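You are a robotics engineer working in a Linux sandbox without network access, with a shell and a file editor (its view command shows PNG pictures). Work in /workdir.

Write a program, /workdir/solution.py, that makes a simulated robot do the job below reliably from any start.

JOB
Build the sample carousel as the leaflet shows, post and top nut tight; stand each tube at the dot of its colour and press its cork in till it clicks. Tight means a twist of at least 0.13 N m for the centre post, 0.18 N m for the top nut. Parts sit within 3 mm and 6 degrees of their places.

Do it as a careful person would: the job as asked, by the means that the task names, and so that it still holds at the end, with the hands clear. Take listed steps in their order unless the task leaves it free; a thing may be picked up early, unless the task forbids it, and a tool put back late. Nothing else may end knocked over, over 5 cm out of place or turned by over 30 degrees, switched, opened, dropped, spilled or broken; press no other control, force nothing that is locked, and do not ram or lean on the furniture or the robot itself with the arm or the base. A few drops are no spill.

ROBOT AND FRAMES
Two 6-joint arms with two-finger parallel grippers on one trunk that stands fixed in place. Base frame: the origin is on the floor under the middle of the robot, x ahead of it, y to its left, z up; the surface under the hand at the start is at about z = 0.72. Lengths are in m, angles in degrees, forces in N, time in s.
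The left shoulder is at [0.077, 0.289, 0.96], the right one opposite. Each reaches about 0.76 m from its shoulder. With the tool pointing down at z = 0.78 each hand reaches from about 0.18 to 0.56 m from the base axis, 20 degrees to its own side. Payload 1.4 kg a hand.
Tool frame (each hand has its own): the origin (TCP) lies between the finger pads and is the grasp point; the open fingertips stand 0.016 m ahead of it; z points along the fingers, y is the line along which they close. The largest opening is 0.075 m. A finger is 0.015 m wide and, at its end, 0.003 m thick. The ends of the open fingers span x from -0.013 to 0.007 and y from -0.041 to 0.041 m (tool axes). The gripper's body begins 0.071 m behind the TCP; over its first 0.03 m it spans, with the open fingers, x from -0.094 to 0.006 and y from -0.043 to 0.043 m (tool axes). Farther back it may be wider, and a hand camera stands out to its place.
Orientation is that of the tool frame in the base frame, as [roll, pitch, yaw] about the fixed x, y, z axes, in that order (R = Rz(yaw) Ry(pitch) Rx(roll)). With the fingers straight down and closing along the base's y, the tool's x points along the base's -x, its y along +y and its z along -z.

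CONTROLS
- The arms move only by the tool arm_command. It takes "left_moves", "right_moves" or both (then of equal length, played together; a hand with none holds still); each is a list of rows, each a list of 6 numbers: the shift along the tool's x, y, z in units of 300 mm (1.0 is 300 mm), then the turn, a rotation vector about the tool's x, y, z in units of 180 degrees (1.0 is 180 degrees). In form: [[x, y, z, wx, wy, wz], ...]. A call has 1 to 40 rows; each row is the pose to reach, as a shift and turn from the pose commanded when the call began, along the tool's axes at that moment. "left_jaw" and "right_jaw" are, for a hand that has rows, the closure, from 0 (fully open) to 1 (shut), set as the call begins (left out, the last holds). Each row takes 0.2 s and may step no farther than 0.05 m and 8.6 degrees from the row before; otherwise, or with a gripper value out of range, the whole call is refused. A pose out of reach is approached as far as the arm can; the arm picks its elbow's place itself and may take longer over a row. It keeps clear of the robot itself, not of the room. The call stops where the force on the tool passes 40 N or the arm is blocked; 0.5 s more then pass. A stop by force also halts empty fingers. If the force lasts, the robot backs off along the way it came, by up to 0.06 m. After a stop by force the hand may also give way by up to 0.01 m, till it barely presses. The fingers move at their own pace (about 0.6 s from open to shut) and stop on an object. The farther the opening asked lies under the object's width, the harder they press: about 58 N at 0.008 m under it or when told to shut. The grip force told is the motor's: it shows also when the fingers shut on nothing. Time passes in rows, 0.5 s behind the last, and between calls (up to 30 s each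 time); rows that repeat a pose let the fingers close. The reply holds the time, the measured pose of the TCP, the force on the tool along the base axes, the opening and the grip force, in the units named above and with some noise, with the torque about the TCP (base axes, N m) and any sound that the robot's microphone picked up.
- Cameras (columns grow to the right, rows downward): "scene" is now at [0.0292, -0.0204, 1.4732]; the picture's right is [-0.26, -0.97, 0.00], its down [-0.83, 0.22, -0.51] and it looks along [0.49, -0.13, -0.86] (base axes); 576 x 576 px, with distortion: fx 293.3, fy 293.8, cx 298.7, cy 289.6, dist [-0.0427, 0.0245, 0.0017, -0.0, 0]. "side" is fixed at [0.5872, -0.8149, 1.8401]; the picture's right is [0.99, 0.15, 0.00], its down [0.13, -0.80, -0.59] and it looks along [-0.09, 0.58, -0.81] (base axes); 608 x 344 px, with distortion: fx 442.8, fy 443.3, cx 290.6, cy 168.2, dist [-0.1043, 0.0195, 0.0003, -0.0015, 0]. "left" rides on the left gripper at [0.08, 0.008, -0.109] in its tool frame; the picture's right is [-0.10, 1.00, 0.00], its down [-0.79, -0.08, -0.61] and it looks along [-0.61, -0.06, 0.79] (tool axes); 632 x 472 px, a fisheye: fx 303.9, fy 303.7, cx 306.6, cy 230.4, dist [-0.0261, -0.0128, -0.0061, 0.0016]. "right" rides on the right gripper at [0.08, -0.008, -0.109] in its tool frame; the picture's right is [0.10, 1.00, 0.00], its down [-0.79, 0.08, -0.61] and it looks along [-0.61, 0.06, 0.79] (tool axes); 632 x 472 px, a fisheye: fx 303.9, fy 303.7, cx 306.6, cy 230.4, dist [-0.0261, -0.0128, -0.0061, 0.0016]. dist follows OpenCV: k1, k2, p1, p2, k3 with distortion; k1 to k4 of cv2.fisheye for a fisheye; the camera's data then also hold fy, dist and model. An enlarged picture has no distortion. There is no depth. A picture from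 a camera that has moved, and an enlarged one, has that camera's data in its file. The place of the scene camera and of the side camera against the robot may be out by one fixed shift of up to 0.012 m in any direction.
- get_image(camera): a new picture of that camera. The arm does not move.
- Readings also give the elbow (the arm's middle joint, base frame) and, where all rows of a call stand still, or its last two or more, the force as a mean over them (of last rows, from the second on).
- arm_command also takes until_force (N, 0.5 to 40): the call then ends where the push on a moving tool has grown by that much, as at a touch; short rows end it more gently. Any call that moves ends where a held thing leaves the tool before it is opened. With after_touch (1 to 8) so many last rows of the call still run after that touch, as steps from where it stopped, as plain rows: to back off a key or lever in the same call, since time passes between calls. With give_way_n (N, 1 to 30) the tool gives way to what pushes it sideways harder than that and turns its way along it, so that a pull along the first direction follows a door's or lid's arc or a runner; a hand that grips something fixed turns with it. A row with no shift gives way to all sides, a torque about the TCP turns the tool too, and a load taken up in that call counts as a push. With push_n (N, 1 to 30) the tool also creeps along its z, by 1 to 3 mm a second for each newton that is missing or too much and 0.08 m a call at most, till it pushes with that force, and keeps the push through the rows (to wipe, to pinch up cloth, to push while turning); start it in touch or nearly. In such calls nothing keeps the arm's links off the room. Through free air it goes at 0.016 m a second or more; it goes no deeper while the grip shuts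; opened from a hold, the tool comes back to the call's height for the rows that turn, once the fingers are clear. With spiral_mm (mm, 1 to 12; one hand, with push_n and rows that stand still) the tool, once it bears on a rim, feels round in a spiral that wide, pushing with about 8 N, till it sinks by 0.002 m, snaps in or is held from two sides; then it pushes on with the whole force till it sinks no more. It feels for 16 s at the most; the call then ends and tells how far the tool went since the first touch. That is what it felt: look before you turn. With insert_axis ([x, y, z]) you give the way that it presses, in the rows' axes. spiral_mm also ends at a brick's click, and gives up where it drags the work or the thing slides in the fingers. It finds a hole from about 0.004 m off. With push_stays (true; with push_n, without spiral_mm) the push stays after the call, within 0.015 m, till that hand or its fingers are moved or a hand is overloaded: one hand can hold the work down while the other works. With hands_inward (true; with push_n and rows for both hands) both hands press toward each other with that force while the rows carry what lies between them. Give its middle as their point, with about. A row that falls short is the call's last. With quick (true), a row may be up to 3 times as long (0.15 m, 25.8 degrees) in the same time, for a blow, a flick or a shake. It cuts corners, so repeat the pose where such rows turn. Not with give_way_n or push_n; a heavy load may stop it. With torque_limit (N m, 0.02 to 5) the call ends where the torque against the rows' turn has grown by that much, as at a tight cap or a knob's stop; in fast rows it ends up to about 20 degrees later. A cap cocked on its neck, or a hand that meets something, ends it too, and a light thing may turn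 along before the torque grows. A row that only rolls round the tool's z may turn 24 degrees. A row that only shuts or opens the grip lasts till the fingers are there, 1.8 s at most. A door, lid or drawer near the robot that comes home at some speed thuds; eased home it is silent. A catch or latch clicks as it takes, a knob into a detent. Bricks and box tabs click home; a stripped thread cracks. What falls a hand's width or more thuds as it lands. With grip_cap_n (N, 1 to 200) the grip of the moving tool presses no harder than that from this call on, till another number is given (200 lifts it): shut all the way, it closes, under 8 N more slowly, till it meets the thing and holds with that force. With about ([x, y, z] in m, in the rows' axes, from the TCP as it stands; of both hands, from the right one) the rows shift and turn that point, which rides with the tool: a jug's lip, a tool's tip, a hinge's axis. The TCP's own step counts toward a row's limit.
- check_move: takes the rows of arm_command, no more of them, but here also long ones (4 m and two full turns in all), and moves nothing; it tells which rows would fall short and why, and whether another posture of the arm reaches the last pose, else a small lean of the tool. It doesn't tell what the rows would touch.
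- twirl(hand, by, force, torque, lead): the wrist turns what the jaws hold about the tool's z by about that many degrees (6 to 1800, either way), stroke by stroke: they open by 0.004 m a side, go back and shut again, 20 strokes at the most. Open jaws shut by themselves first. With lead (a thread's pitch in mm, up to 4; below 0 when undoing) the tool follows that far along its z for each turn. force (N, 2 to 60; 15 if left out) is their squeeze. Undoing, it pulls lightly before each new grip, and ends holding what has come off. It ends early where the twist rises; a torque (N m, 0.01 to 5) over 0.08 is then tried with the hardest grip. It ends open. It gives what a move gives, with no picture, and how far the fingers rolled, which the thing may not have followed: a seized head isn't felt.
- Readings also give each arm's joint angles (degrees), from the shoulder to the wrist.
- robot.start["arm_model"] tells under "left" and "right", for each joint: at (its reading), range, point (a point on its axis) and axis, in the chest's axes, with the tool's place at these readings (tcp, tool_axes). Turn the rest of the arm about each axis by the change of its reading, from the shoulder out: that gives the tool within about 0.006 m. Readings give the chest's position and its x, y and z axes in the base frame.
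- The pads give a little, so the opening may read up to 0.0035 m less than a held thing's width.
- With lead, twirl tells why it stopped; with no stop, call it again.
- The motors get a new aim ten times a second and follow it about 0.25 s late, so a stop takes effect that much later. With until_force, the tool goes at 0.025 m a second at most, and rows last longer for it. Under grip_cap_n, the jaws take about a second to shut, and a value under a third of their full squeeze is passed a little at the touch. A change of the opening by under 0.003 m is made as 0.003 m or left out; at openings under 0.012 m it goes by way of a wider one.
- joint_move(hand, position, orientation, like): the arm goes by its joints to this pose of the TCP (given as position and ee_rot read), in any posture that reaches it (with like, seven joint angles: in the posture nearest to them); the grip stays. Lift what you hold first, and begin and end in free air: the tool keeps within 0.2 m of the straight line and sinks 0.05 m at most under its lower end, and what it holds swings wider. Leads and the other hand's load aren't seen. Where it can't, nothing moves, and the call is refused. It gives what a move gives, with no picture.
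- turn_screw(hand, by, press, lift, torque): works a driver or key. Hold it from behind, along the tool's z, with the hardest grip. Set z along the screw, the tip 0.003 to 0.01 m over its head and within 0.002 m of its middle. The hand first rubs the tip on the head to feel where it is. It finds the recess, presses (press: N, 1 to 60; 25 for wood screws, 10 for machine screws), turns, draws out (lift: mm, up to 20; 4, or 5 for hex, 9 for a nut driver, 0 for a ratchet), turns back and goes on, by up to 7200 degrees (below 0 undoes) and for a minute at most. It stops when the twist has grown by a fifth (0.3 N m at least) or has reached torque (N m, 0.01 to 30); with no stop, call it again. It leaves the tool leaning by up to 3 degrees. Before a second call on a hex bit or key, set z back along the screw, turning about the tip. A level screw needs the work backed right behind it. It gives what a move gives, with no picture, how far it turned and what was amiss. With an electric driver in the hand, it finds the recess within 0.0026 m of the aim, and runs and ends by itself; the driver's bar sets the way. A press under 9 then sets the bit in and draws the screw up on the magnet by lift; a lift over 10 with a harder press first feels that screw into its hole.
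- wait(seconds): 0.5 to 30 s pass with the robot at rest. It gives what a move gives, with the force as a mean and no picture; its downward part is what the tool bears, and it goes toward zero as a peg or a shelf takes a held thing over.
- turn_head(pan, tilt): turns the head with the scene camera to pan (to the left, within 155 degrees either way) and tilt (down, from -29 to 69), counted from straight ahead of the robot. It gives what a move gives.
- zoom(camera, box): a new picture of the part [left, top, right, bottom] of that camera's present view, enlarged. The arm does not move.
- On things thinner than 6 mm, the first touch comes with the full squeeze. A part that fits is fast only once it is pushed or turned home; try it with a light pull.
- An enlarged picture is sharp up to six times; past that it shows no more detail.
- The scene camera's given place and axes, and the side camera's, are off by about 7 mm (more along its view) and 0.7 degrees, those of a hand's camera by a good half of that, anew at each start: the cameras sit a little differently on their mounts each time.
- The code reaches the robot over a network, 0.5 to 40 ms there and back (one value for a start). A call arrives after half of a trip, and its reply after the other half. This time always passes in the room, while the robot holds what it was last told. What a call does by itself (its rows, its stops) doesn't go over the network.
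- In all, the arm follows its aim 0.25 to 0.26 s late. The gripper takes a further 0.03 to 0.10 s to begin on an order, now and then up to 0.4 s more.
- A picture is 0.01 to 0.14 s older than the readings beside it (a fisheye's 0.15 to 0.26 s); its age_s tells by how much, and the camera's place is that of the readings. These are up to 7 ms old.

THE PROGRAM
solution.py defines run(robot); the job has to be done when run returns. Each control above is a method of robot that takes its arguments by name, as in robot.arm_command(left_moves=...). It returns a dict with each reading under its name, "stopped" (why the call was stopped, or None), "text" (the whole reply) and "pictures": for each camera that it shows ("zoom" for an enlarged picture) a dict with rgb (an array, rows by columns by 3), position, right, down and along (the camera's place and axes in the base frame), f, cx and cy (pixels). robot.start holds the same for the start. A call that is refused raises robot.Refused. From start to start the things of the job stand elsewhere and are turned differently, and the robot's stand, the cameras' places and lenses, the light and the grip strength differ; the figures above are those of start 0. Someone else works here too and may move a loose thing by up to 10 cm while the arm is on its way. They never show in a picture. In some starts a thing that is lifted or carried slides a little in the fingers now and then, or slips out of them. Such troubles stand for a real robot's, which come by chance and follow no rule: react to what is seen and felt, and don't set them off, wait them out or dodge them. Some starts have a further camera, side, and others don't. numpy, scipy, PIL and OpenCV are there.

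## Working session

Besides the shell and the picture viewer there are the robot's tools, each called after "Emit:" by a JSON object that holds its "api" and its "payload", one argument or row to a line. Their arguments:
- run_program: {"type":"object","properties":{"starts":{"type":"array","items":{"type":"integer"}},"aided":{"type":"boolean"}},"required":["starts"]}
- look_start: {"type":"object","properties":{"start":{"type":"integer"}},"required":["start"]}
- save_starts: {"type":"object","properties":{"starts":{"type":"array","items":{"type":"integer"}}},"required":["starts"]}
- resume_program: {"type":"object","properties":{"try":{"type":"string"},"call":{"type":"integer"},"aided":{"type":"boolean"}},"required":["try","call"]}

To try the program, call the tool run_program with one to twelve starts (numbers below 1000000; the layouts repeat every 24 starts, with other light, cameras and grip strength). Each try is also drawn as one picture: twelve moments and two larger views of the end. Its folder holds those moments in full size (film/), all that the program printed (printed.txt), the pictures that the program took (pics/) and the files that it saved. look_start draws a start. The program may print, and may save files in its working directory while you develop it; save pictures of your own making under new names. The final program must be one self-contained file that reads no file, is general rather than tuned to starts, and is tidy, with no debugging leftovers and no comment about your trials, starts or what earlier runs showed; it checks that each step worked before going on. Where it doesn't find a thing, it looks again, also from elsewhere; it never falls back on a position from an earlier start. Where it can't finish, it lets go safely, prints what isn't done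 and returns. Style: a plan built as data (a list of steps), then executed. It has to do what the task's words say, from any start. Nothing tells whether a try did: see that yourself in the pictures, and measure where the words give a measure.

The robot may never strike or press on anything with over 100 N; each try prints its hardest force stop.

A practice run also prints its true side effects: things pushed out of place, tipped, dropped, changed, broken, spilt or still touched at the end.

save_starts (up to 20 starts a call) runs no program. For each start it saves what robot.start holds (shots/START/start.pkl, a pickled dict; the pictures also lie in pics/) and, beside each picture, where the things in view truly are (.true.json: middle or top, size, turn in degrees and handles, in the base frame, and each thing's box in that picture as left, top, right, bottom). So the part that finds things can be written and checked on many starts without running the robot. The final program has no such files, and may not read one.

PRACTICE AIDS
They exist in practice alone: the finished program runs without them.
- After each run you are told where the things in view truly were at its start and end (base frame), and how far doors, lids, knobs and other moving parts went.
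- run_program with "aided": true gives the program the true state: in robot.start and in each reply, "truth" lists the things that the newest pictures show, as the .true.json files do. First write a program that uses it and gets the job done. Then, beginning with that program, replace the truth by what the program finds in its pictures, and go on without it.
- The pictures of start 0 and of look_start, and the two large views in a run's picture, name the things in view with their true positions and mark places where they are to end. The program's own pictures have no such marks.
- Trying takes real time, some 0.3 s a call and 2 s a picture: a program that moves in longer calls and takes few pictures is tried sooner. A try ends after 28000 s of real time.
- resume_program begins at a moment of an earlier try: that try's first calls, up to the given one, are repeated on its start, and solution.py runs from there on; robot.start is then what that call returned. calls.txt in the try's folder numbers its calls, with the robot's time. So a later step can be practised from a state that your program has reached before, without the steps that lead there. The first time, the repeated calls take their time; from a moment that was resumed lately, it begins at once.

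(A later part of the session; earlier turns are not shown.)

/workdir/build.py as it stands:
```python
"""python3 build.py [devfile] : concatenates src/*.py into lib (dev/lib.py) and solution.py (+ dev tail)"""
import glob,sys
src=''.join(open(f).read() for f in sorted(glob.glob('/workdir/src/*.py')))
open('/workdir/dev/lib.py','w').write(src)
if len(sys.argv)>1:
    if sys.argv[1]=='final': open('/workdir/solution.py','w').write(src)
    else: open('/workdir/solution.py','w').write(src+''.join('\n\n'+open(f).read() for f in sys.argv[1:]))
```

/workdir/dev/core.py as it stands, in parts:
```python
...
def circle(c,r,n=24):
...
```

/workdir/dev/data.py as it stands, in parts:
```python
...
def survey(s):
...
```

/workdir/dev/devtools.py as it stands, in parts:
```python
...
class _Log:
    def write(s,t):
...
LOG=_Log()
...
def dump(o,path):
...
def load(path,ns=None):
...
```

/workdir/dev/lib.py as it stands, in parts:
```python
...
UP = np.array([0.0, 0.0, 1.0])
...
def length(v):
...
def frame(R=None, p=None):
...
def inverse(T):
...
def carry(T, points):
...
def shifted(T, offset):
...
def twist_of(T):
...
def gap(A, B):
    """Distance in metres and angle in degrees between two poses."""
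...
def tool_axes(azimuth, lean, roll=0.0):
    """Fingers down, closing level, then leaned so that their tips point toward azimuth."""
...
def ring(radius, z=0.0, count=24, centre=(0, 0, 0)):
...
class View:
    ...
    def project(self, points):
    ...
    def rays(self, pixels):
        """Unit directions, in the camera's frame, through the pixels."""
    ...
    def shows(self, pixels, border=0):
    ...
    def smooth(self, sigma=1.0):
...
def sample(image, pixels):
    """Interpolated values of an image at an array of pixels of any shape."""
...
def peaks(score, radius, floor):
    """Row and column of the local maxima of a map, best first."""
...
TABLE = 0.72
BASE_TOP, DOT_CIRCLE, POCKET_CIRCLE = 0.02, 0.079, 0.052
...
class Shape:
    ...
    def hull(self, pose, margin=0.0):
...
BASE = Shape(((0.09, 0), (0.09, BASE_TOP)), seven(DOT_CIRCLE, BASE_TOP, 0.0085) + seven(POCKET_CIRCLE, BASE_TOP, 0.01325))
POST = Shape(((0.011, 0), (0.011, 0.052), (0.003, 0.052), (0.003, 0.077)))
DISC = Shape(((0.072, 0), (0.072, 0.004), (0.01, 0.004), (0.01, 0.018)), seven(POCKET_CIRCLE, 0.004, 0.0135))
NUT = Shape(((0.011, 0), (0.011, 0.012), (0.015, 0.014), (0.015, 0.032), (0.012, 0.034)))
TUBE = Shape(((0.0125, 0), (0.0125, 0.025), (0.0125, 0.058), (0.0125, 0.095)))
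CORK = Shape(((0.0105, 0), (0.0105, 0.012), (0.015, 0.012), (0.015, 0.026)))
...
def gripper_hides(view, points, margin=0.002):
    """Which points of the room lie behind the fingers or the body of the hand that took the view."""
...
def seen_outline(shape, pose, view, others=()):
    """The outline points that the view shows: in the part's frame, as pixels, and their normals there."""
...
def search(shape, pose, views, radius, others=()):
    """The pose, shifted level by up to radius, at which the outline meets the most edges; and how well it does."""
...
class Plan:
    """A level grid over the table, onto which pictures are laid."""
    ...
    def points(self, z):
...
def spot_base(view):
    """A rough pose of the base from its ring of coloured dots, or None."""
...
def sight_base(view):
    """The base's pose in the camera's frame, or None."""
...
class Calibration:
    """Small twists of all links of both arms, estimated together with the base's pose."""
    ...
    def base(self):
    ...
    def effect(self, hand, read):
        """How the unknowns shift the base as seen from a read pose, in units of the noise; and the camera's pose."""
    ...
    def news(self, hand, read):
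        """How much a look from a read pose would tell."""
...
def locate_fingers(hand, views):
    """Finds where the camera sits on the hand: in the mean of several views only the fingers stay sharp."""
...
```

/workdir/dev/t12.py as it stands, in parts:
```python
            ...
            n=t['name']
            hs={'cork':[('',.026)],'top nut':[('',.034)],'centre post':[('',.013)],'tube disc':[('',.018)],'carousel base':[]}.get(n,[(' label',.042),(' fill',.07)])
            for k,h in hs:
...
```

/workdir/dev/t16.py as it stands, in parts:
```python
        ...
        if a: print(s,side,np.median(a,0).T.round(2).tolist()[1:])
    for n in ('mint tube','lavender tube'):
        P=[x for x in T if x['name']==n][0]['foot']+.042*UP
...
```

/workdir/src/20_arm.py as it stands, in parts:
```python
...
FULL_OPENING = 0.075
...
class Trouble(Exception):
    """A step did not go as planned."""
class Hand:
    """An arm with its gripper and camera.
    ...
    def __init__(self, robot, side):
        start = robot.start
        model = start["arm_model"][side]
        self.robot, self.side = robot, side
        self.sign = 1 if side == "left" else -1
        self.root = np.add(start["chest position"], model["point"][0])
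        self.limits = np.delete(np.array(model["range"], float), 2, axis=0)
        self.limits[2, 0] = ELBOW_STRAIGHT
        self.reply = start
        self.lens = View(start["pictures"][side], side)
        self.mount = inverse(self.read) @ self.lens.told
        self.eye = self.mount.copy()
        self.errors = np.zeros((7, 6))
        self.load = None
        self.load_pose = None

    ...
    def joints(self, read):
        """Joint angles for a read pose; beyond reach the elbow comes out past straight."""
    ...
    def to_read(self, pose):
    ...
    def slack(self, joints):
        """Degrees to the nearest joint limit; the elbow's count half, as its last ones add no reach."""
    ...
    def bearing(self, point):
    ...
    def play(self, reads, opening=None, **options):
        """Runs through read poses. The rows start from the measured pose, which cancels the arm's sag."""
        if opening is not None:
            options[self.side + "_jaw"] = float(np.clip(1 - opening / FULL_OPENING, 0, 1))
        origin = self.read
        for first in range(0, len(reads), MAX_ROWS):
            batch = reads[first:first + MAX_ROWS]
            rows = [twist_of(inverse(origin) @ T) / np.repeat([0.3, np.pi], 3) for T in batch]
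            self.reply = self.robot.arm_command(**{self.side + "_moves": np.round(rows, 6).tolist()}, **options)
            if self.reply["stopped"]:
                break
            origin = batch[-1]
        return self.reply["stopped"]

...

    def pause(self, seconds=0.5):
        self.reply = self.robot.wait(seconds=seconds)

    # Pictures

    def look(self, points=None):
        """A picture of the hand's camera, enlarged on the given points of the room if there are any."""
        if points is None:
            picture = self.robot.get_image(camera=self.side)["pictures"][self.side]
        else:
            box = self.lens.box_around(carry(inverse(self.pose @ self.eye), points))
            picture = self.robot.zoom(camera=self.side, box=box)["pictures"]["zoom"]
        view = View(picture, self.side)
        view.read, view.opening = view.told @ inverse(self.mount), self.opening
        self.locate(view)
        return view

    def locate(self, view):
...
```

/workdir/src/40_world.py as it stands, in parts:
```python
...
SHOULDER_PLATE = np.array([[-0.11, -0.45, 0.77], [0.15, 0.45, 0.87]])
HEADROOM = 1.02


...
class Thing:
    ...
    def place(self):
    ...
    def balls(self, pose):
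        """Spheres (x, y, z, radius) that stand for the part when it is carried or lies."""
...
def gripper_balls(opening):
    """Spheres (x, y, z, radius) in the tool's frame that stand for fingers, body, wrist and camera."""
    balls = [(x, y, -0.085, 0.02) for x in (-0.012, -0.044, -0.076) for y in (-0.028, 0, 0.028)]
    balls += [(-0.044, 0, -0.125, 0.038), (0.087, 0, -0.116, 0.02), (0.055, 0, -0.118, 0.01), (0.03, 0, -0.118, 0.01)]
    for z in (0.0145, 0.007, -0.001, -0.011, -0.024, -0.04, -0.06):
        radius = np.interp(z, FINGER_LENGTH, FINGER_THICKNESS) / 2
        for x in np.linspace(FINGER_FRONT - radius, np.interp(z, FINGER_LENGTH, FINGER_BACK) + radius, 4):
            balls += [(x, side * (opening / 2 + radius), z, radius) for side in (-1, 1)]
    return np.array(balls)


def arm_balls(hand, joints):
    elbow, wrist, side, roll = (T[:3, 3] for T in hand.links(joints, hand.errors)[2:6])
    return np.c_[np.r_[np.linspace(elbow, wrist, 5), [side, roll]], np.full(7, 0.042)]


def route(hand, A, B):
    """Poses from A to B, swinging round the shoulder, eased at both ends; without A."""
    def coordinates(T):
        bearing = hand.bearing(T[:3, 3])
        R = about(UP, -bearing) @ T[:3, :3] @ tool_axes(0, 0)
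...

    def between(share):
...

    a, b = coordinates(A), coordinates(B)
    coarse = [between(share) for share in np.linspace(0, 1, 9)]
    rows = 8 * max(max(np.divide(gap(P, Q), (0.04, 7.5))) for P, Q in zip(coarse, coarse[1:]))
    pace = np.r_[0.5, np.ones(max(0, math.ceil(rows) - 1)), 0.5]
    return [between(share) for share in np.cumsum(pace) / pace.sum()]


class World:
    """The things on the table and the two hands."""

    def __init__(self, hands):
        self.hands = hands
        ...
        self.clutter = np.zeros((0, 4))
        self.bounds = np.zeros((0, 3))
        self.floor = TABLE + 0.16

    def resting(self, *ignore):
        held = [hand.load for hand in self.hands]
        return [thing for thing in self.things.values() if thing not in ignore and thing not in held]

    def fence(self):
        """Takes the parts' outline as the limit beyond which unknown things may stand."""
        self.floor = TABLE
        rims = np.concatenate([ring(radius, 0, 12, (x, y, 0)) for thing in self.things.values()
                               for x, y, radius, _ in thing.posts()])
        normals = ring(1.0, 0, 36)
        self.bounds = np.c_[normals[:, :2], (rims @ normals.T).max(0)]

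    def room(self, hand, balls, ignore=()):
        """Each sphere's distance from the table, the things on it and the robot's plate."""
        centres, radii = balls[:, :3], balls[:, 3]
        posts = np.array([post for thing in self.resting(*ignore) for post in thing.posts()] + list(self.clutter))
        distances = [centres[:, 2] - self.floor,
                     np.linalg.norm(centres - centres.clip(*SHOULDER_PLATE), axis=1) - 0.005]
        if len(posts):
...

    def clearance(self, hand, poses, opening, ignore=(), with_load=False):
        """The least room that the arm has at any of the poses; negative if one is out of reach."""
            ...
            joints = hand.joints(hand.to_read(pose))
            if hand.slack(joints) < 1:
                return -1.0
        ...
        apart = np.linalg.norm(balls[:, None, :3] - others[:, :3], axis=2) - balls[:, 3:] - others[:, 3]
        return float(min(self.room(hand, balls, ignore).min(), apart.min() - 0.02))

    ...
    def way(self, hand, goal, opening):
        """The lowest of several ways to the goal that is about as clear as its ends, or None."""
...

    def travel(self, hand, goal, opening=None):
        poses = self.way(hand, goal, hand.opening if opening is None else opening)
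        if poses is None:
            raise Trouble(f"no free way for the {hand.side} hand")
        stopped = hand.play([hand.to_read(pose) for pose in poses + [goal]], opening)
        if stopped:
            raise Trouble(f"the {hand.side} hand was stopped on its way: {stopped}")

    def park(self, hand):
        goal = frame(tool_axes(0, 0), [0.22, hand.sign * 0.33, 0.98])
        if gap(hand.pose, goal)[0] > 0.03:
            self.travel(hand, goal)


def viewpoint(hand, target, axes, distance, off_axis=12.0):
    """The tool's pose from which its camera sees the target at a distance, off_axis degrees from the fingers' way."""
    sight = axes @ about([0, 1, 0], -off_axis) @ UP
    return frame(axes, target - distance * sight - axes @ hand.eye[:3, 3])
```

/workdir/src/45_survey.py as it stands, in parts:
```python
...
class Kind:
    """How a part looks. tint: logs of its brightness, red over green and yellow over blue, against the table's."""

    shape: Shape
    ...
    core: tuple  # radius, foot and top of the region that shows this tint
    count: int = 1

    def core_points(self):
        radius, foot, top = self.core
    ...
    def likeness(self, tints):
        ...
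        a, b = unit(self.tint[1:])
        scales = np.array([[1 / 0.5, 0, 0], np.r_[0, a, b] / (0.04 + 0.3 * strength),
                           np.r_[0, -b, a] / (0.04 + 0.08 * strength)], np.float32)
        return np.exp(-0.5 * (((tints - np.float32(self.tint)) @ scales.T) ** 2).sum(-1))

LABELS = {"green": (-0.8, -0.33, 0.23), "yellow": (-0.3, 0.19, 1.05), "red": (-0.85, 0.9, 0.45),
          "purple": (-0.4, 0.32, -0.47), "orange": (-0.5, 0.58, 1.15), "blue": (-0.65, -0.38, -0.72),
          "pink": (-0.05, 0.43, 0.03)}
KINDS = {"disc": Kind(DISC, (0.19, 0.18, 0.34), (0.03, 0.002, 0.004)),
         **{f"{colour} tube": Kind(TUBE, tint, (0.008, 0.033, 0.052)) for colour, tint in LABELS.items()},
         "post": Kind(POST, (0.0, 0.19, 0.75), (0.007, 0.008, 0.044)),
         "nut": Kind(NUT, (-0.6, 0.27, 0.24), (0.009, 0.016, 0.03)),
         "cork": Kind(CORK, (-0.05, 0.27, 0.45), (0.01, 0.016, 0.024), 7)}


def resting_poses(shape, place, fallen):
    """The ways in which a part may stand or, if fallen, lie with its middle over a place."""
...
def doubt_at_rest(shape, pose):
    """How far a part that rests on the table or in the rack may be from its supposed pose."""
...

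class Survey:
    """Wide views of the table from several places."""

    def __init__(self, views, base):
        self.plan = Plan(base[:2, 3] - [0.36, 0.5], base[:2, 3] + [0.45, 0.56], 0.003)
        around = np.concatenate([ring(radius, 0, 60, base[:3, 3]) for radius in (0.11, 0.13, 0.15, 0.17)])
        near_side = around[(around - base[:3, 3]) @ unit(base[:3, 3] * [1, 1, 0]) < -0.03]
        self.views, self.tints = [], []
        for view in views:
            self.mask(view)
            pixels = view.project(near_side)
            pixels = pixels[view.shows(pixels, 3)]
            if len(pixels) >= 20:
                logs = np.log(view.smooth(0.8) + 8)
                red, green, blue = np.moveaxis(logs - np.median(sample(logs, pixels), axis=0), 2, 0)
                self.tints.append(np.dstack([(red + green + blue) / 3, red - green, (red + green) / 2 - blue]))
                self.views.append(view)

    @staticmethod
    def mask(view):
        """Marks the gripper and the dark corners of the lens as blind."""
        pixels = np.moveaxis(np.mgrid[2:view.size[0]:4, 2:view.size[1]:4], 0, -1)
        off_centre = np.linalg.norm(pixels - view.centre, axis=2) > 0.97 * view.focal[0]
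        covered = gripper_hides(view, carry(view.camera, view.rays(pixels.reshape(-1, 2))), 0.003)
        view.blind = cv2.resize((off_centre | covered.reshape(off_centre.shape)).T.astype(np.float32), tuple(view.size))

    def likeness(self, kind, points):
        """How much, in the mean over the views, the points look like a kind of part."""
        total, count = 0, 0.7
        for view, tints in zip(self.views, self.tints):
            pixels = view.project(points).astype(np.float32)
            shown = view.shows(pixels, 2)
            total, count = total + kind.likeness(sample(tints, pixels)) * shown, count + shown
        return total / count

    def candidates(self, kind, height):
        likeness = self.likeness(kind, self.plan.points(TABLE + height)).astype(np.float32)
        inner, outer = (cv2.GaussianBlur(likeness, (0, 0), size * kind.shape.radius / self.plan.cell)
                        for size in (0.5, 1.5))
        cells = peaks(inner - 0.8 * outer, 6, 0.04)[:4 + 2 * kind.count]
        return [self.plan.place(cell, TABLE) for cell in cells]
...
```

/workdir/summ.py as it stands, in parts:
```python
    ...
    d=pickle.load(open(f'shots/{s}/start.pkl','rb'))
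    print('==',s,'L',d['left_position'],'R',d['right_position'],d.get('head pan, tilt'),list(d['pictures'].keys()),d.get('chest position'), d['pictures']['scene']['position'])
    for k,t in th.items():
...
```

View /workdir/v/a.png

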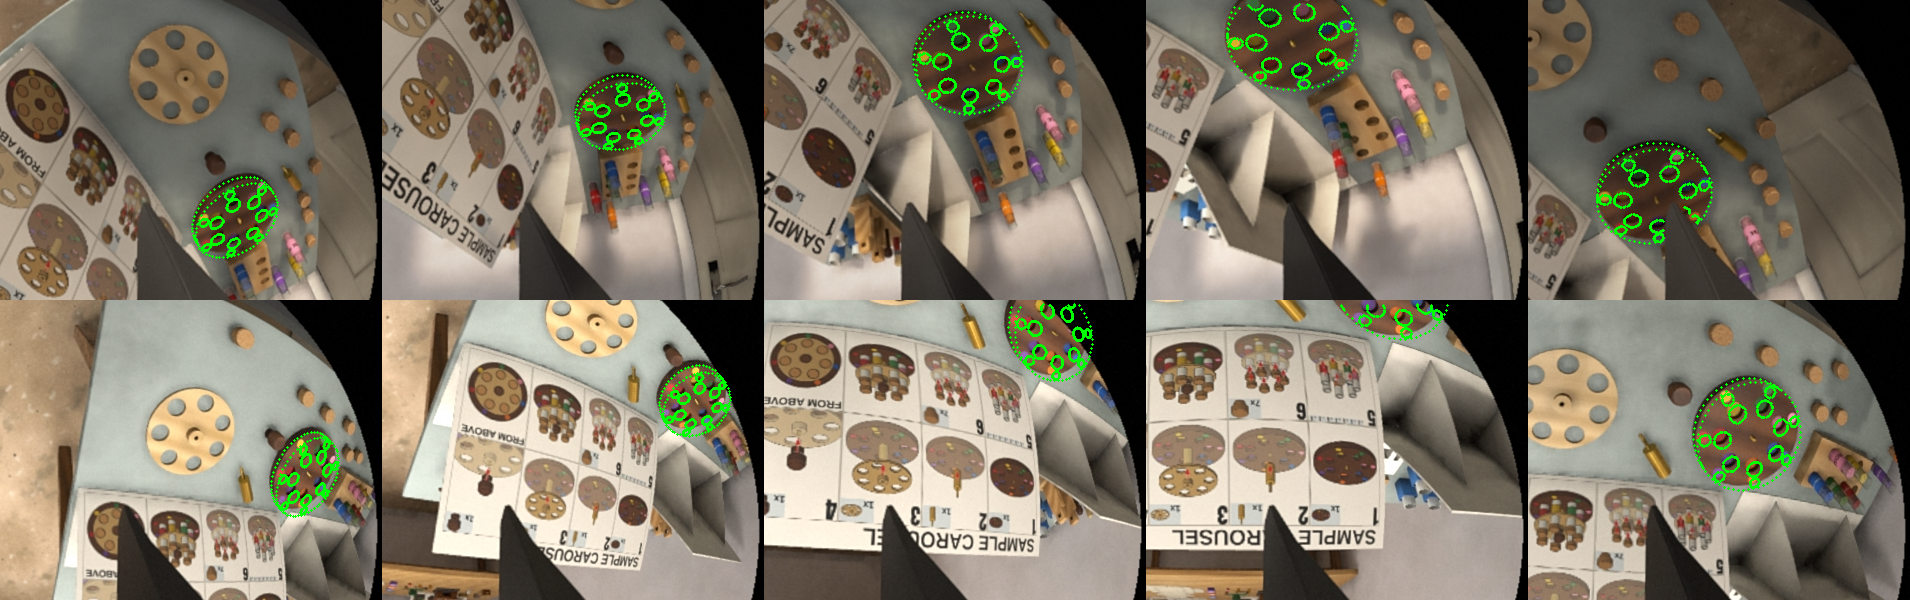

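```bash
cd /workdir; python3 - <<'E'
s=open('src/20_arm.py').read()
s=s.replace('''    def pause(self, seconds=0.5):
        self.reply = self.robot.wait(seconds=seconds)
''','''    def pause(self, seconds=0.5):
        self.reply = self.robot.wait(seconds=seconds)

    def come_to_rest(self):
        """Pictures are older than their readings, so the arm has to have stood still for a while."""
        for _ in range(6):
            if self.still:
                break
            before = self.read
            self.pause()
            self.still = gap(before, self.read)[0] < 0.0015
''').replace('''        if points is None:
            picture = self.robot.get_image''','''        self.come_to_rest()
        if points is None:
            picture = self.robot.get_image''').replace('''        origin = self.read
''','''        origin, self.still = self.read, False
''').replace('''        self.load = None
''','''        self.still = True
        self.load = None
''')
open('src/20_arm.py','w').write(s)

s=open('src/40_world.py').read()
s=s.replace("HEADROOM = 1.02\n","GRAZE = 0.004  # heights are known so well that this much room above things is counted in addition\n")
s=s.replace('''    balls += [(-0.044, 0, -0.125, 0.038)''','''    balls += [(x, y, -0.072, 0.016) for x in (-0.012, -0.044, -0.076) for y in (-0.072, -0.05, 0.05, 0.072)]
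    balls += [(-0.044, 0, -0.125, 0.038)''')
s=s.replace('''    return np.c_[np.r_[np.linspace(elbow, wrist, 5), [side, roll]], np.full(7, 0.042)]''','''    return np.c_[np.r_[np.linspace(elbow, wrist, 5)[2:], [side, roll]], np.full(5, 0.042)]''')
a=s.index("        self.bounds = np.zeros"); b=s.index("    def resting")
s=s[:a]+'''        self.floor = TABLE + 0.16
        self.directions = ring(1.0, 0, 36)[:, :2]
        self.own_extent = np.max([self.directions @ hand.root[:2] for hand in hands], axis=0) + 0.08
        self.parts_extent = 0.6 * self.directions[:, 0] + 0.28 * np.abs(self.directions[:, 1])

'''+s[b:]
a=s.index("        self.floor = TABLE\n"); b=s.index("    def clearance")
s=s[:a]+'''        self.floor = TABLE
        posts = np.array([post for thing in self.things.values() for post in thing.posts()])
        self.parts_extent = (posts[:, :2] @ self.directions.T + posts[:, 2:3]).max(0)

    def room(self, balls, ignore=()):
        """Each sphere's distance from the table, the things on it, the fence and the robot's plate."""
        centres, radii = balls[:, :3], balls[:, 3]
        posts = np.array([post for thing in self.resting(*ignore) for post in thing.posts()] + list(self.clutter))
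        leeway = np.interp(centres[:, 2] - TABLE, [0.03, 0.06, 0.3, 0.34], [0.03, 0.055, 0.055, 0.09])
        limits = np.maximum(self.parts_extent + leeway[:, None], self.own_extent)
        distances = [centres[:, 2] - self.floor + GRAZE,
                     (limits - centres[:, :2] @ self.directions.T).min(1),
                     np.linalg.norm(centres - centres.clip(*SHOULDER_PLATE), axis=1) - 0.005]
        if len(posts):
            aside = np.linalg.norm(centres[:, None, :2] - posts[:, :2], axis=2) - posts[:, 2]
            above = centres[:, 2:] - posts[:, 3] + GRAZE
            distances.append((np.hypot(aside.clip(0), above.clip(0)) + np.maximum(aside, above).clip(None, 0)).min(1))
        return np.min(distances, axis=0) - radii

'''+s[b:]
s=s.replace("self.room(hand, balls, ignore)","self.room(balls, ignore)").replace("hand.slack(joints) < 1:","hand.slack(joints) < 3:")
s=s.replace('''    a, b = coordinates(A), coordinates(B)
    coarse = [between(share) for share in np.linspace(0, 1, 9)]
    rows = 8 * max(max(np.divide(gap(P, Q), (0.04, 7.5))) for P, Q in zip(coarse, coarse[1:]))
    pace = np.r_[0.5, np.ones(max(0, math.ceil(rows) - 1)), 0.5]
    return [between(share) for share in np.cumsum(pace) / pace.sum()]
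''','''    a, b = coordinates(A), coordinates(B)
    shares = np.linspace(0, 1, 9)
    coarse = [between(share) for share in shares]
    swings = np.abs(np.diff([hand.joints(pose) for pose in coarse], axis=0)).max(1).clip(0, 30)
    rows = np.cumsum([0] + [max(*np.divide(gap(P, Q), (0.04, 7.5)), swing / 10, 1e-3)
                            for P, Q, swing in zip(coarse, coarse[1:], swings)])
    pace = np.r_[0.5, np.ones(math.ceil(rows[-1]) - 1), 0.5]
    return [between(share) for share in np.interp(np.cumsum(pace) / pace.sum(), rows / rows[-1], shares)]
''')
a=s.index("    def travel"); b=s.index("def viewpoint")
s=s[:a]+'''    def travel(self, hand, goal, opening=None):
        for _ in range(3):
            poses = self.way(hand, goal, hand.opening if opening is None else opening)
            if poses is None:
                raise Trouble(f"no free way for the {hand.side} hand")
            stopped = hand.play([hand.to_read(pose) for pose in poses], opening)
            if stopped:
                raise Trouble(f"the {hand.side} hand was stopped on its way: {stopped}")
            hand.come_to_rest()
            distance, angle = gap(hand.pose, goal)
            if distance < 0.012 and angle < 4:
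                return
        raise Trouble(f"the {hand.side} hand does not get where it should")

    def park(self, hand):
        goal = frame(tool_axes(-15 * hand.sign, 0), [0.22, hand.sign * 0.26, 0.98])
        if gap(hand.pose, goal)[0] > 0.03:
            self.travel(hand, goal)

    def call_up(self, hand):
        """Makes room for a hand."""
        self.park(self.other(hand))


'''+s[b:]
open('src/40_world.py','w').write(s)

s=open('src/45_survey.py').read()
a=s.index("class Survey")
s=s[:a]+'''class Survey:
    """Wide views of the table from several places."""

    def __init__(self, views, base):
        self.plan = Plan(base[:2, 3] - [0.36, 0.5], base[:2, 3] + [0.45, 0.56], 0.003)
        for view in views:
            self.mask(view)
        cells = self.plan.points(TABLE)
        distance = np.linalg.norm(cells - base[:3, 3], axis=2)
        bare = (distance > 0.105) & (distance < 0.17) & ((cells - base[:3, 3]) @ base[:3, 3] < -0.02)
        for _ in range(2):
            self.views, self.tints = [], []
            for view in views:
                self.add(view, cells[bare][::3])
            bare = (self.likeness(BARE_TABLE, cells) > 0.45) & (distance < 0.4)

    @staticmethod
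    def mask(view):
        """Marks the gripper and the dark corners of the lens as blind."""
        pixels = np.moveaxis(np.mgrid[2:view.size[0]:4, 2:view.size[1]:4], 0, -1)
        off_centre = np.linalg.norm(pixels - view.centre, axis=2) > 0.97 * view.focal[0]
        covered = gripper_hides(view, carry(view.camera, view.rays(pixels.reshape(-1, 2))), 0.003)
        view.blind = cv2.resize((off_centre | covered.reshape(off_centre.shape)).T.astype(np.float32), tuple(view.size))

    def add(self, view, bare_points):
        """Takes in a view, its colours measured against those of the bare table."""
        pixels = view.project(bare_points)
        pixels = pixels[view.shows(pixels, 3)]
        if len(pixels) >= 50:
            logs = np.log(view.smooth(0.8) + 8)
            red, green, blue = np.moveaxis(logs - np.median(sample(logs, pixels), axis=0), 2, 0)
            self.tints.append(np.dstack([(red + green + blue) / 3, red - green, (red + green) / 2 - blue]))
            self.views.append(view)

    def likenesses(self, kind, points):
        """Per view, how much the points look like a kind of part, and whether it shows them."""
        pixels = [view.project(points).astype(np.float32) for view in self.views]
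        shown = np.array([view.shows(at, 2) for view, at in zip(self.views, pixels)])
        return np.array([kind.likeness(sample(tints, at)) for tints, at in zip(self.tints, pixels)]) * shown, shown

    def likeness(self, kind, points):
        likenesses, shown = self.likenesses(kind, points)
        return likenesses.sum(0) / (shown.sum(0) + 0.7)

    def candidates(self, kind, height, others):
        likeness = self.likeness(kind, self.plan.points(TABLE + height)).astype(np.float32)
        for x, y, radius, _ in (post for other in others for post in other.posts()):
            likeness[np.linalg.norm(self.plan.xy - [x, y], axis=2) < radius + 0.002] = 0
        inner, outer = (cv2.GaussianBlur(likeness, (0, 0), size * kind.shape.radius / self.plan.cell)
                        for size in (0.5, 1.5))
        cells = peaks(inner - 0.8 * outer, 6, 0.02)[:4 + 2 * kind.count]
        return [self.plan.place(cell, TABLE) for cell in cells]

    def judge(self, kind, place, fallen, others):
        """A mark for a part near a place, and its best pose there."""
        nearest = sorted(self.views, key=lambda view: (not view.shows(view.project(place), 20),
                                                       length(view.camera[:3, 3] - place)))[:4]
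        results = [search(kind.shape, pose, nearest, 0.007 if kind.shape.height < 0.05 else 0.009, others)
                   for pose in resting_poses(kind.shape, place, fallen)]
        pose = max(results, key=lambda result: result[1])[0]
        pose = fit(kind.shape, pose, nearest, doubt_at_rest(kind.shape, pose), others, (0.003, 0.0015))[0]
        edges = search(kind.shape, pose, nearest, 0.0008, others)[1]
        return edges * math.sqrt(self.likeness(kind, carry(pose, kind.core_points())).mean()), pose

    def find(self, kind, others, fallen=False):
        """Marks and poses of what may be parts of a kind, best first and apart from one another."""
        height = kind.shape.radius if kind.shape is POST else np.mean(kind.core[1:])
        places = self.candidates(kind, height, others)
        found = []
        for mark, pose in sorted((self.judge(kind, place, fallen, others) for place in places), key=lambda r: -r[0]):
            if all(length(pose[:2, 3] - other[:2, 3]) > 1.6 * kind.shape.radius for _, other in found):
                found.append((mark, pose))
        return found

    def clutter(self, things):
        """Upright cylinders (x, y, radius, top) over what else stands between the parts, such as the rack."""
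        likenesses, shown = self.likenesses(BARE_TABLE, self.plan.points(TABLE))
        taken = (likenesses.max(0) < 0.3) & (shown.sum(0) >= 2)
        for x, y, radius, _ in (post for thing in things if thing.shape is not TUBE for post in thing.posts()):
            taken[np.linalg.norm(self.plan.xy - [x, y], axis=2) < radius + 0.006] = False
        cells = cv2.erode(taken.astype(np.uint8), np.ones((7, 7), np.uint8))[::3, ::3] > 0
        places = self.plan.xy[::3, ::3][cells]
        return np.c_[places, np.full(len(places), 0.014), np.full(len(places), TABLE + 0.032)]
'''
s=s.replace('''         "post": Kind''','''         "post": Kind''').replace('''(0.01, 0.016, 0.024), 7)}
''','''(0.01, 0.016, 0.024), 7)}
BARE_TABLE = Kind(None, (-0.05, 0.001, 0.001), None)
''').replace('"green": (-0.8, -0.33, 0.23)','"green": (-0.85, -0.38, 0.29)').replace('"purple": (-0.4, 0.32, -0.47)','"purple": (-0.3, 0.33, -0.42)')
open('src/45_survey.py','w').write(s)
E
cat > src/50_looking.py <<'E'


# ---------------------------------------------------------------------------
# Getting to know the table
# ---------------------------------------------------------------------------

# x, y (to the hand's own side), z, azimuth (likewise) and lean of the tool for the wide views
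LOOKOUTS = ((0.30, 0.26, 1.0, 0, -4), (0.36, 0.26, 1.04, 0, 18), (0.42, 0.21, 1.04, -30, 10),
            (0.42, 0.11, 1.05, 10, 22), (0.32, 0.08, 1.0, 0, 0))


def lookouts(hand):
    return [frame(tool_axes(azimuth * hand.sign, lean), [x, y * hand.sign, z]) for x, y, z, azimuth, lean in LOOKOUTS]


def find_base(world):
    for hand in world.hands:
        pose = spot_base(hand.look())
        if pose is not None:
            return pose
    for hand in world.hands:
        world.call_up(hand)
        for lookout in lookouts(hand):
            world.travel(hand, shifted(lookout, [-0.03, 0, 0]))
            pose = spot_base(hand.look())
            if pose is not None:
                return pose
    raise Trouble("the carousel's base is not to be seen")


def telling_viewpoint(world, hand, calibration):
    """The free viewpoint of the base that would improve the arm's calibration most."""
    target, options = calibration.base[:3, 3] + BASE_TOP * UP, []
    for turn, lean, roll, distance in itertools.product(range(-60, 61, 20), range(0, 51, 10), (-50, 0, 50),
                                                        (0.27, 0.32, 0.38)):
        pose = viewpoint(hand, target, tool_axes(hand.bearing(target) + turn, lean, roll), distance, 14)
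        if length(pose[:2, 3]) < length(target[:2]) - 0.03 and pose[2, 3] > world.floor + 0.03:
            read = hand.to_read(pose)
            if hand.slack(hand.joints(read)) > 9:
                options.append((calibration.news(hand, read), pose))
    for _, pose in sorted(options, key=lambda option: -option[0]):
        if world.clearance(hand, [pose], FULL_OPENING) > 0.005 and world.way(hand, pose, FULL_OPENING):
            return pose
    raise Trouble(f"the {hand.side} hand finds no place from which to look at the base")


def calibrate(world):
    """Calibrates both arms on the base and takes the wide views."""
    calibration, views = Calibration(world.hands, find_base(world)), []

    def sight(hand, margin):
        view = hand.look(BASE.hull(calibration.base, margin))
        sighting = sight_base(view)
        if sighting is not None:
            calibration.add(hand, view.read, sighting)
        return sighting is not None

    for hand in world.hands:
        world.call_up(hand)
        seen = 0
        for attempt in range(12):
            world.travel(hand, telling_viewpoint(world, hand, calibration), FULL_OPENING)
            seen += sight(hand, 0.005 if seen > 1 else 0.02 + 0.005 * attempt)
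            if seen == 7:
                break
        else:
            raise Trouble(f"the {hand.side} camera does not see the base well")
        own = []
        for lookout in lookouts(hand):
            world.travel(hand, lookout)
            own.append(hand.look())
            if own[-1].shows(own[-1].project(ring(DOT_CIRCLE, BASE_TOP, 7, calibration.base[:3, 3]))).all():
                sight(hand, 0.005)
        locate_fingers(hand, own)
        views += [(hand, view) for view in own]
    for hand, view in views:
        hand.locate(view)
    world.things["base"] = Thing("base", BASE, calibration.base, placed=True)
    return [view for _, view in views]


def recognise(world, hand, thing, radius=0.012):
    """Looks for a resting thing near its supposed place and, if it is there, notes its exact pose."""
    others = world.resting(thing)
    view = hand.look(thing.shape.hull(thing.pose, radius))
    pose = search(thing.shape, thing.pose, [view], radius, others)[0]
    pose, share = fit(thing.shape, pose, [view], doubt_at_rest(thing.shape, pose), others)
    if share > 0.45:
        thing.pose = pose
    return share > 0.45


def go_and_see(world, thing, turns=(0, -30, 30)):
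    """Takes a hand to where it has a good view of a thing."""
    target = carry(thing.pose, UP * thing.shape.height / 2)
    for hand in sorted(world.hands, key=lambda hand: length(hand.root - target)):
        for lean, turn, distance in itertools.product((15, 0, 30, 45, -15), turns, (0.28, 0.34, 0.4)):
            pose = viewpoint(hand, target, tool_axes(hand.bearing(target) + turn, lean), distance, 18)
            if hand.slack(hand.joints(hand.to_read(pose))) > 6:
                world.call_up(hand)
                if world.clearance(hand, [pose], FULL_OPENING) > 0.01 and world.way(hand, pose, FULL_OPENING):
                    world.travel(hand, pose, FULL_OPENING)
                    return hand
    raise Trouble(f"no hand gets a view of the {thing.name}")
E
cat > dev/harness.py <<'E'
import pickle, time, sys, traceback
sys.path.insert(0,'/workdir/dev')
from devtools import *
class Spy:
    def __init__(s,robot,n=0): s._r=robot; s.n=n; s.start=robot.start; s.Refused=robot.Refused; s.last=robot.start
    def __getattr__(s,k):
        f=getattr(s._r,k)
        def g(**kw):
            r=f(**kw); s.n+=1
            if 'time_s' in r and 'left_position' in r: s.last=r
            if r.get('stopped') or r.get('sound') or r.get('sounds'): say('  [%d %s] stopped=%s sound=%s'%(s.n,k,r.get('stopped'),r.get('sound') or r.get('sounds')))
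            return r
        return g
def say(*a): print(*a,file=LOG)
SPY=None; VIEWS=[]
_look=Hand.look
def look(self,points=None):
    v=_look(self,points); v.call=SPY.n; VIEWS.append(v); del VIEWS[:-60]; return v
Hand.look=look
def overlay(v,shape,pose,others,name):
    im=v.rgb[...,::-1].copy()
    for u in seen_outline(shape,pose,v,others)[1]: cv2.circle(im,tuple((u*16).round().astype(int).tolist()),16,(0,255,0),-1,cv2.LINE_AA,4)
    os.makedirs('ov',exist_ok=True); cv2.imwrite(f'ov/{name}.jpg',im)
_fit=fit
def fit(shape,pose,views,doubt,others=(),*a,**k):
    p,share=_fit(shape,pose,views,doubt,others,*a,**k)
    if SPY and len(views)==1 and hasattr(views[0],'call') and isinstance(shape,Shape):
        nm=[k for k,v in globals().items() if isinstance(v,Shape) and v==shape and k.isupper()]; nm=nm[0] if nm else 'X'
        overlay(views[0],shape,p,others,'%04d_%s'%(views[0].call,nm))
        say('  [%d] fit %s share %.2f at %s tilt %s'%(views[0].call,nm,share,p[:3,3].round(4),(p[:2,2]*57.3).round(1)))
    return p,share
def save(world,tag,extra=None):
    rob=[h.robot for h in world.hands]
    for h in world.hands: h.robot=None
    st=dict(n=SPY.n,hands=[{k:v for k,v in h.__dict__.items()} for h in world.hands],world={k:v for k,v in world.__dict__.items() if k!='hands'},extra=extra,t=SPY.last['time_s'])
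    os.makedirs('st',exist_ok=True); dump(st,'st/%04d_%s.pkl'%(SPY.n,tag.replace(' ','_')))
    for h,r in zip(world.hands,rob): h.robot=r
    say('== %s: call %d, t %.0f, real %.0f, cpu %.0f'%(tag,SPY.n,SPY.last['time_s'],time.time()-T0,time.process_time()))
def begin(robot):
    global SPY,T0
    T0=time.time()
    if robot.start.get('time_s',1)==0:
        SPY=Spy(robot); return World([Hand(SPY,s) for s in ('left','right')]),None
    st=load(open('/workdir/dev/resume.txt').read().strip(),globals()); SPY=Spy(robot,st['n'])
    hands=[]
    for d in st['hands']:
        h=object.__new__(Hand); h.__dict__.update(d); h.robot=SPY; hands.append(h)
    W=World(hands); W.__dict__.update(st['world'])
    for t in W.things.values():
        for S in (BASE,POST,DISC,NUT,TUBE,CORK):
            if t.name.split()[0]==[k.lower() for k,v in globals().items() if v is S and k.isupper()][0] or (S is TUBE and t.name.endswith('tube')): t.shape=S
    return W,st['extra']
E
cat > dev/collect.py <<'E'
_add=Calibration.add
def add(self,hand,read,s):
    global CAL; CAL=self
    pred=twist_of(inverse(self.base)@self.effect(hand,read)[1]@s)*np.repeat([1e3,57.3],3)
    m=_add(self,hand,read,s); say(hand.side,hand.joints(read).round(),'pred',pred.round(1),'miss %.1f'%max(m)); return m
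Calibration.add=add
def run(robot):
    W,_=begin(robot); log=dict(start=dict(robot.start),views=[])
    try:
        views=calibrate(W); log['views']=[('survey',v) for v in views]; log['base']=CAL.base; log['sight']=[(a.side,b,c) for a,b,c in CAL.sightings]
        S=Survey(views,CAL.base)
        for name,k in KINDS.items():
            F=S.find(k,W.resting()); say(name,[round(m,2) for m,p in F[:k.count+1]])
            for i,(m,p) in enumerate(F[:k.count]):
                n=name+(f' {i+1}' if k.count>1 else ''); W.things[n]=Thing(n,k.shape,p)
        W.clutter=S.clutter(W.resting()); W.fence(); save(W,'survey')
        todo=[t for t in W.resting() if t.name!='base']; todo.sort(key=lambda t:t.place[1]); bad=[]
        for t in todo:
            for turns in [(0,-30,30)]+([(45,30),(-45,-30)] if t.name in ('nut','post','cork 1','pink tube','disc') else []):
                try: h=go_and_see(W,t,turns)
                except Trouble as e: say(e); continue
                if not recognise(W,h,t): bad.append(t.name)
                log['views'].append((t.name,VIEWS[-1]))
        log['things']=W.things
        for h in W.hands: W.park(h)
        save(W,'seen'); print('bad',bad)
    except Exception: traceback.print_exc(file=LOG); print('EXC')
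    dump(log,'log.pkl')
E
python3 build.py dev/harness.py dev/collect.py; cd dev; cat > t15.py <<'E'
from data import *
import time
sys.path.insert(0,'..'); from mont import mont
NM={'disc':'tube disc','post':'centre post','nut':'top nut','cork':'cork','green tube':'mint tube','yellow tube':'chamomile tube','red tube':'hibiscus tube','purple tube':'lavender tube','orange tube':'marigold tube','blue tube':'cornflower tube','pink tube':'rose tube'}
for s in map(int,sys.argv[1:]):
    H,cal,views,T=survey(s); t0=time.time()
    S=Survey([v for t,v in views if t=='survey'],cal.base); others=[Thing('base',BASE,cal.base)]
    out=[]
    for name,k in KINDS.items():
        R=S.find(k,others); tt=[t['at'] for t in T if t['name']==NM[name]]
        d=[1e3*min(length((carry(p,UP*k.shape.height/2)-t)[:2]) for t in tt) for m,p in R[:k.count]]
        out.append('%s %d/%d%s'%(name[:4],100*R[k.count-1][0],100*R[k.count][0] if len(R)>k.count else 0,'' if sum(x<10 for x in d)>=min(len(tt),5) else ' BAD%d'%max(d)))
        others+=[Thing(name,k.shape,p) for m,p in R[:k.count]]
    C=S.clutter(others)
    print(s,len(S.views),len(C),'%.0fs'%(time.time()-t0),' '.join(out))
    im=S.plan.picture(S.views[2],TABLE)[0].astype(np.uint8)[...,::-1].copy()
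    for c in C: cv2.circle(im,tuple(((c[:2]-S.plan.low)/.003)[::-1].astype(int).tolist()),1,(0,0,255),-1)
    for t in others:
        for c in t.posts(): cv2.circle(im,tuple(((c[:2]-S.plan.low)/.003)[::-1].astype(int).tolist()),int(c[2]/.003),(0,255,0),1)
    cv2.imwrite(f'../v/plan{s}.png',im[::-1,::-1])
E
(python3 t15.py 0 1 2 3 4 > /tmp/a & python3 t15.py 5 6 7 8 9 11 >/tmp/b; wait); cat /tmp/a /tmp/b; cd ..; python3 mont.py v/a.png 4 450 v/plan{0,1,2,3,4,6,7,9}.png
```

```text
0 10 2531 24s disc 35/6 gree 8/2 yell 11/5 BAD12 red  11/6 purp 25/2 oran 33/11 blue 17/4 pink 23/5 post 20/13 BAD11 nut 48/23 cork 37/20
1 10 4216 23s disc 54/6 gree 13/1 yell 28/4 red  21/6 purp 24/4 oran 30/9 blue 26/4 pink 26/4 post 15/14 nut 45/18 cork 45/21
2 10 2888 23s disc 52/8 gree 16/2 yell 32/4 red  21/4 purp 31/0 oran 34/7 blue 23/0 pink 33/5 post 41/11 nut 47/16 cork 52/32
3 10 1833 23s disc 42/9 gree 18/2 yell 28/5 red  28/13 purp 24/0 oran 34/8 blue 28/2 pink 36/6 post 34/11 nut 38/28 cork 41/25
4 10 1460 24s disc 70/7 gree 17/1 yell 22/4 red  17/9 purp 36/2 oran 39/10 blue 29/6 pink 40/5 post 34/16 nut 52/21 cork 45/23
5 10 2556 22s disc 18/4 gree 14/2 yell 22/6 red  21/8 purp 26/2 oran 15/9 blue 27/10 pink 23/6 BAD10 post 13/11 nut 24/18 cork 29/19
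6 3 1554 17s disc 59/8 gree 13/3 yell 27/6 red  17/7 purp 23/7 oran 23/8 blue 17/8 pink 16/8 post 29/9 nut 47/13 cork 45/23
7 10 946 24s disc 42/9 gree 20/2 yell 28/4 red  25/5 purp 17/6 oran 29/4 blue 26/7 pink 27/7 post 32/10 nut 36/19 cork 48/26
8 10 1690 24s disc 30/9 gree 11/3 yell 31/5 red  26/5 purp 31/1 oran 40/7 blue 26/5 pink 24/4 post 39/11 nut 46/20 cork 50/16
9 10 3155 23s disc 43/4 gree 12/4 yell 8/4 red  15/12 purp 23/1 oran 20/10 blue 13/8 pink 18/6 post 20/15 nut 40/22 cork 32/24
11 10 3494 19s disc 59/8 gree 11/1 yell 10/5 red  21/6 purp 33/2 oran 33/6 blue 23/2 pink 23/5 post 24/12 nut 27/22 cork 37/20
```

View /workdir/v/a.png

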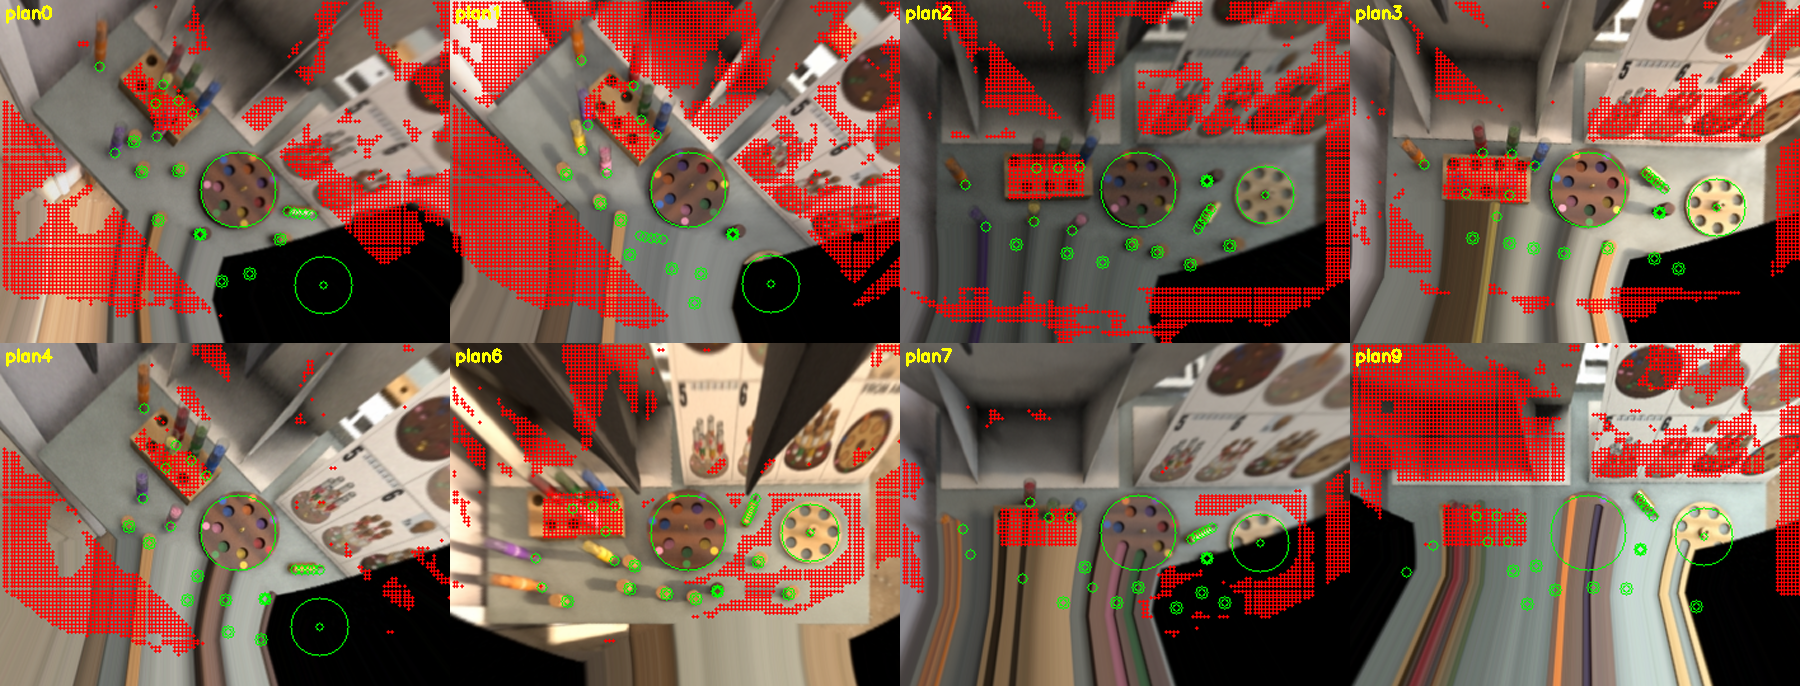

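```bash
cd /workdir; python3 - <<'E'
s=open('src/45_survey.py').read()
s=s.replace("    count: int = 1\n","    count: int = 1\n    spread: float = 0.04\n").replace("(0.04 + 0.3 * strength)","(self.spread + 0.3 * strength)").replace("(0.04 + 0.08 * strength)","(self.spread + 0.08 * strength)")
s=s.replace("BARE_TABLE = Kind(None, (-0.05, 0.001, 0.001), None)","BARE_TABLE = Kind(None, (0, 0.01, 0.02), None, spread=0.1)")
s=s.replace("taken = (likenesses.max(0) < 0.3) & (shown.sum(0) >= 2)\n","""taken = (likenesses.max(0) < 0.1) & (shown.sum(0) >= 2)
        distances = [np.linalg.norm(self.plan.xy - thing.place[:2], axis=2) for thing in things]
        taken &= np.min(distances, axis=0) < 0.14
""")
open('src/45_survey.py','w').write(s)
E
python3 build.py dev/harness.py dev/collect.py; cd dev; (python3 t15.py 0 1 2 3 > /tmp/a & python3 t15.py 4 6 7 9 >/tmp/b; wait); cat /tmp/a /tmp/b; cd ..; python3 mont.py v/a.png 4 400 v/plan{0,1,2,3,4,6,7,9}.png
```

```text
0 10 94 23s disc 35/5 gree 8/2 yell 11/5 BAD12 red  11/6 purp 23/2 oran 33/11 blue 18/4 pink 23/5 post 20/13 BAD11 nut 48/22 cork 37/20
1 10 83 24s disc 54/6 gree 14/1 yell 29/4 red  22/7 purp 27/4 oran 30/9 blue 26/4 pink 28/4 post 15/14 nut 45/19 cork 45/21
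2 10 189 23s disc 52/8 gree 16/2 yell 32/5 red  21/4 purp 29/0 oran 35/7 blue 23/0 pink 33/5 post 42/10 nut 46/21 cork 52/30
3 10 99 21s disc 44/6 gree 18/3 yell 26/6 red  29/10 purp 24/3 oran 35/7 blue 29/2 pink 34/5 post 35/9 nut 41/25 cork 42/26
4 10 50 24s disc 70/7 gree 16/2 yell 22/4 red  17/9 purp 33/2 oran 39/10 blue 29/5 pink 38/4 post 34/16 nut 52/20 cork 45/22
6 10 69 25s disc 68/8 gree 13/3 yell 27/8 red  19/5 purp 23/6 oran 23/8 blue 21/0 pink 19/7 post 25/13 nut 48/16 cork 52/23
7 10 142 23s disc 44/9 gree 20/2 yell 29/4 red  25/6 purp 19/7 oran 30/4 blue 27/4 pink 28/6 post 20/10 nut 38/19 cork 51/25
9 10 159 19s disc 43/7 gree 13/6 yell 8/4 red  16/8 purp 25/1 oran 20/10 blue 13/9 pink 21/7 post 21/15 nut 39/21 cork 32/22
```

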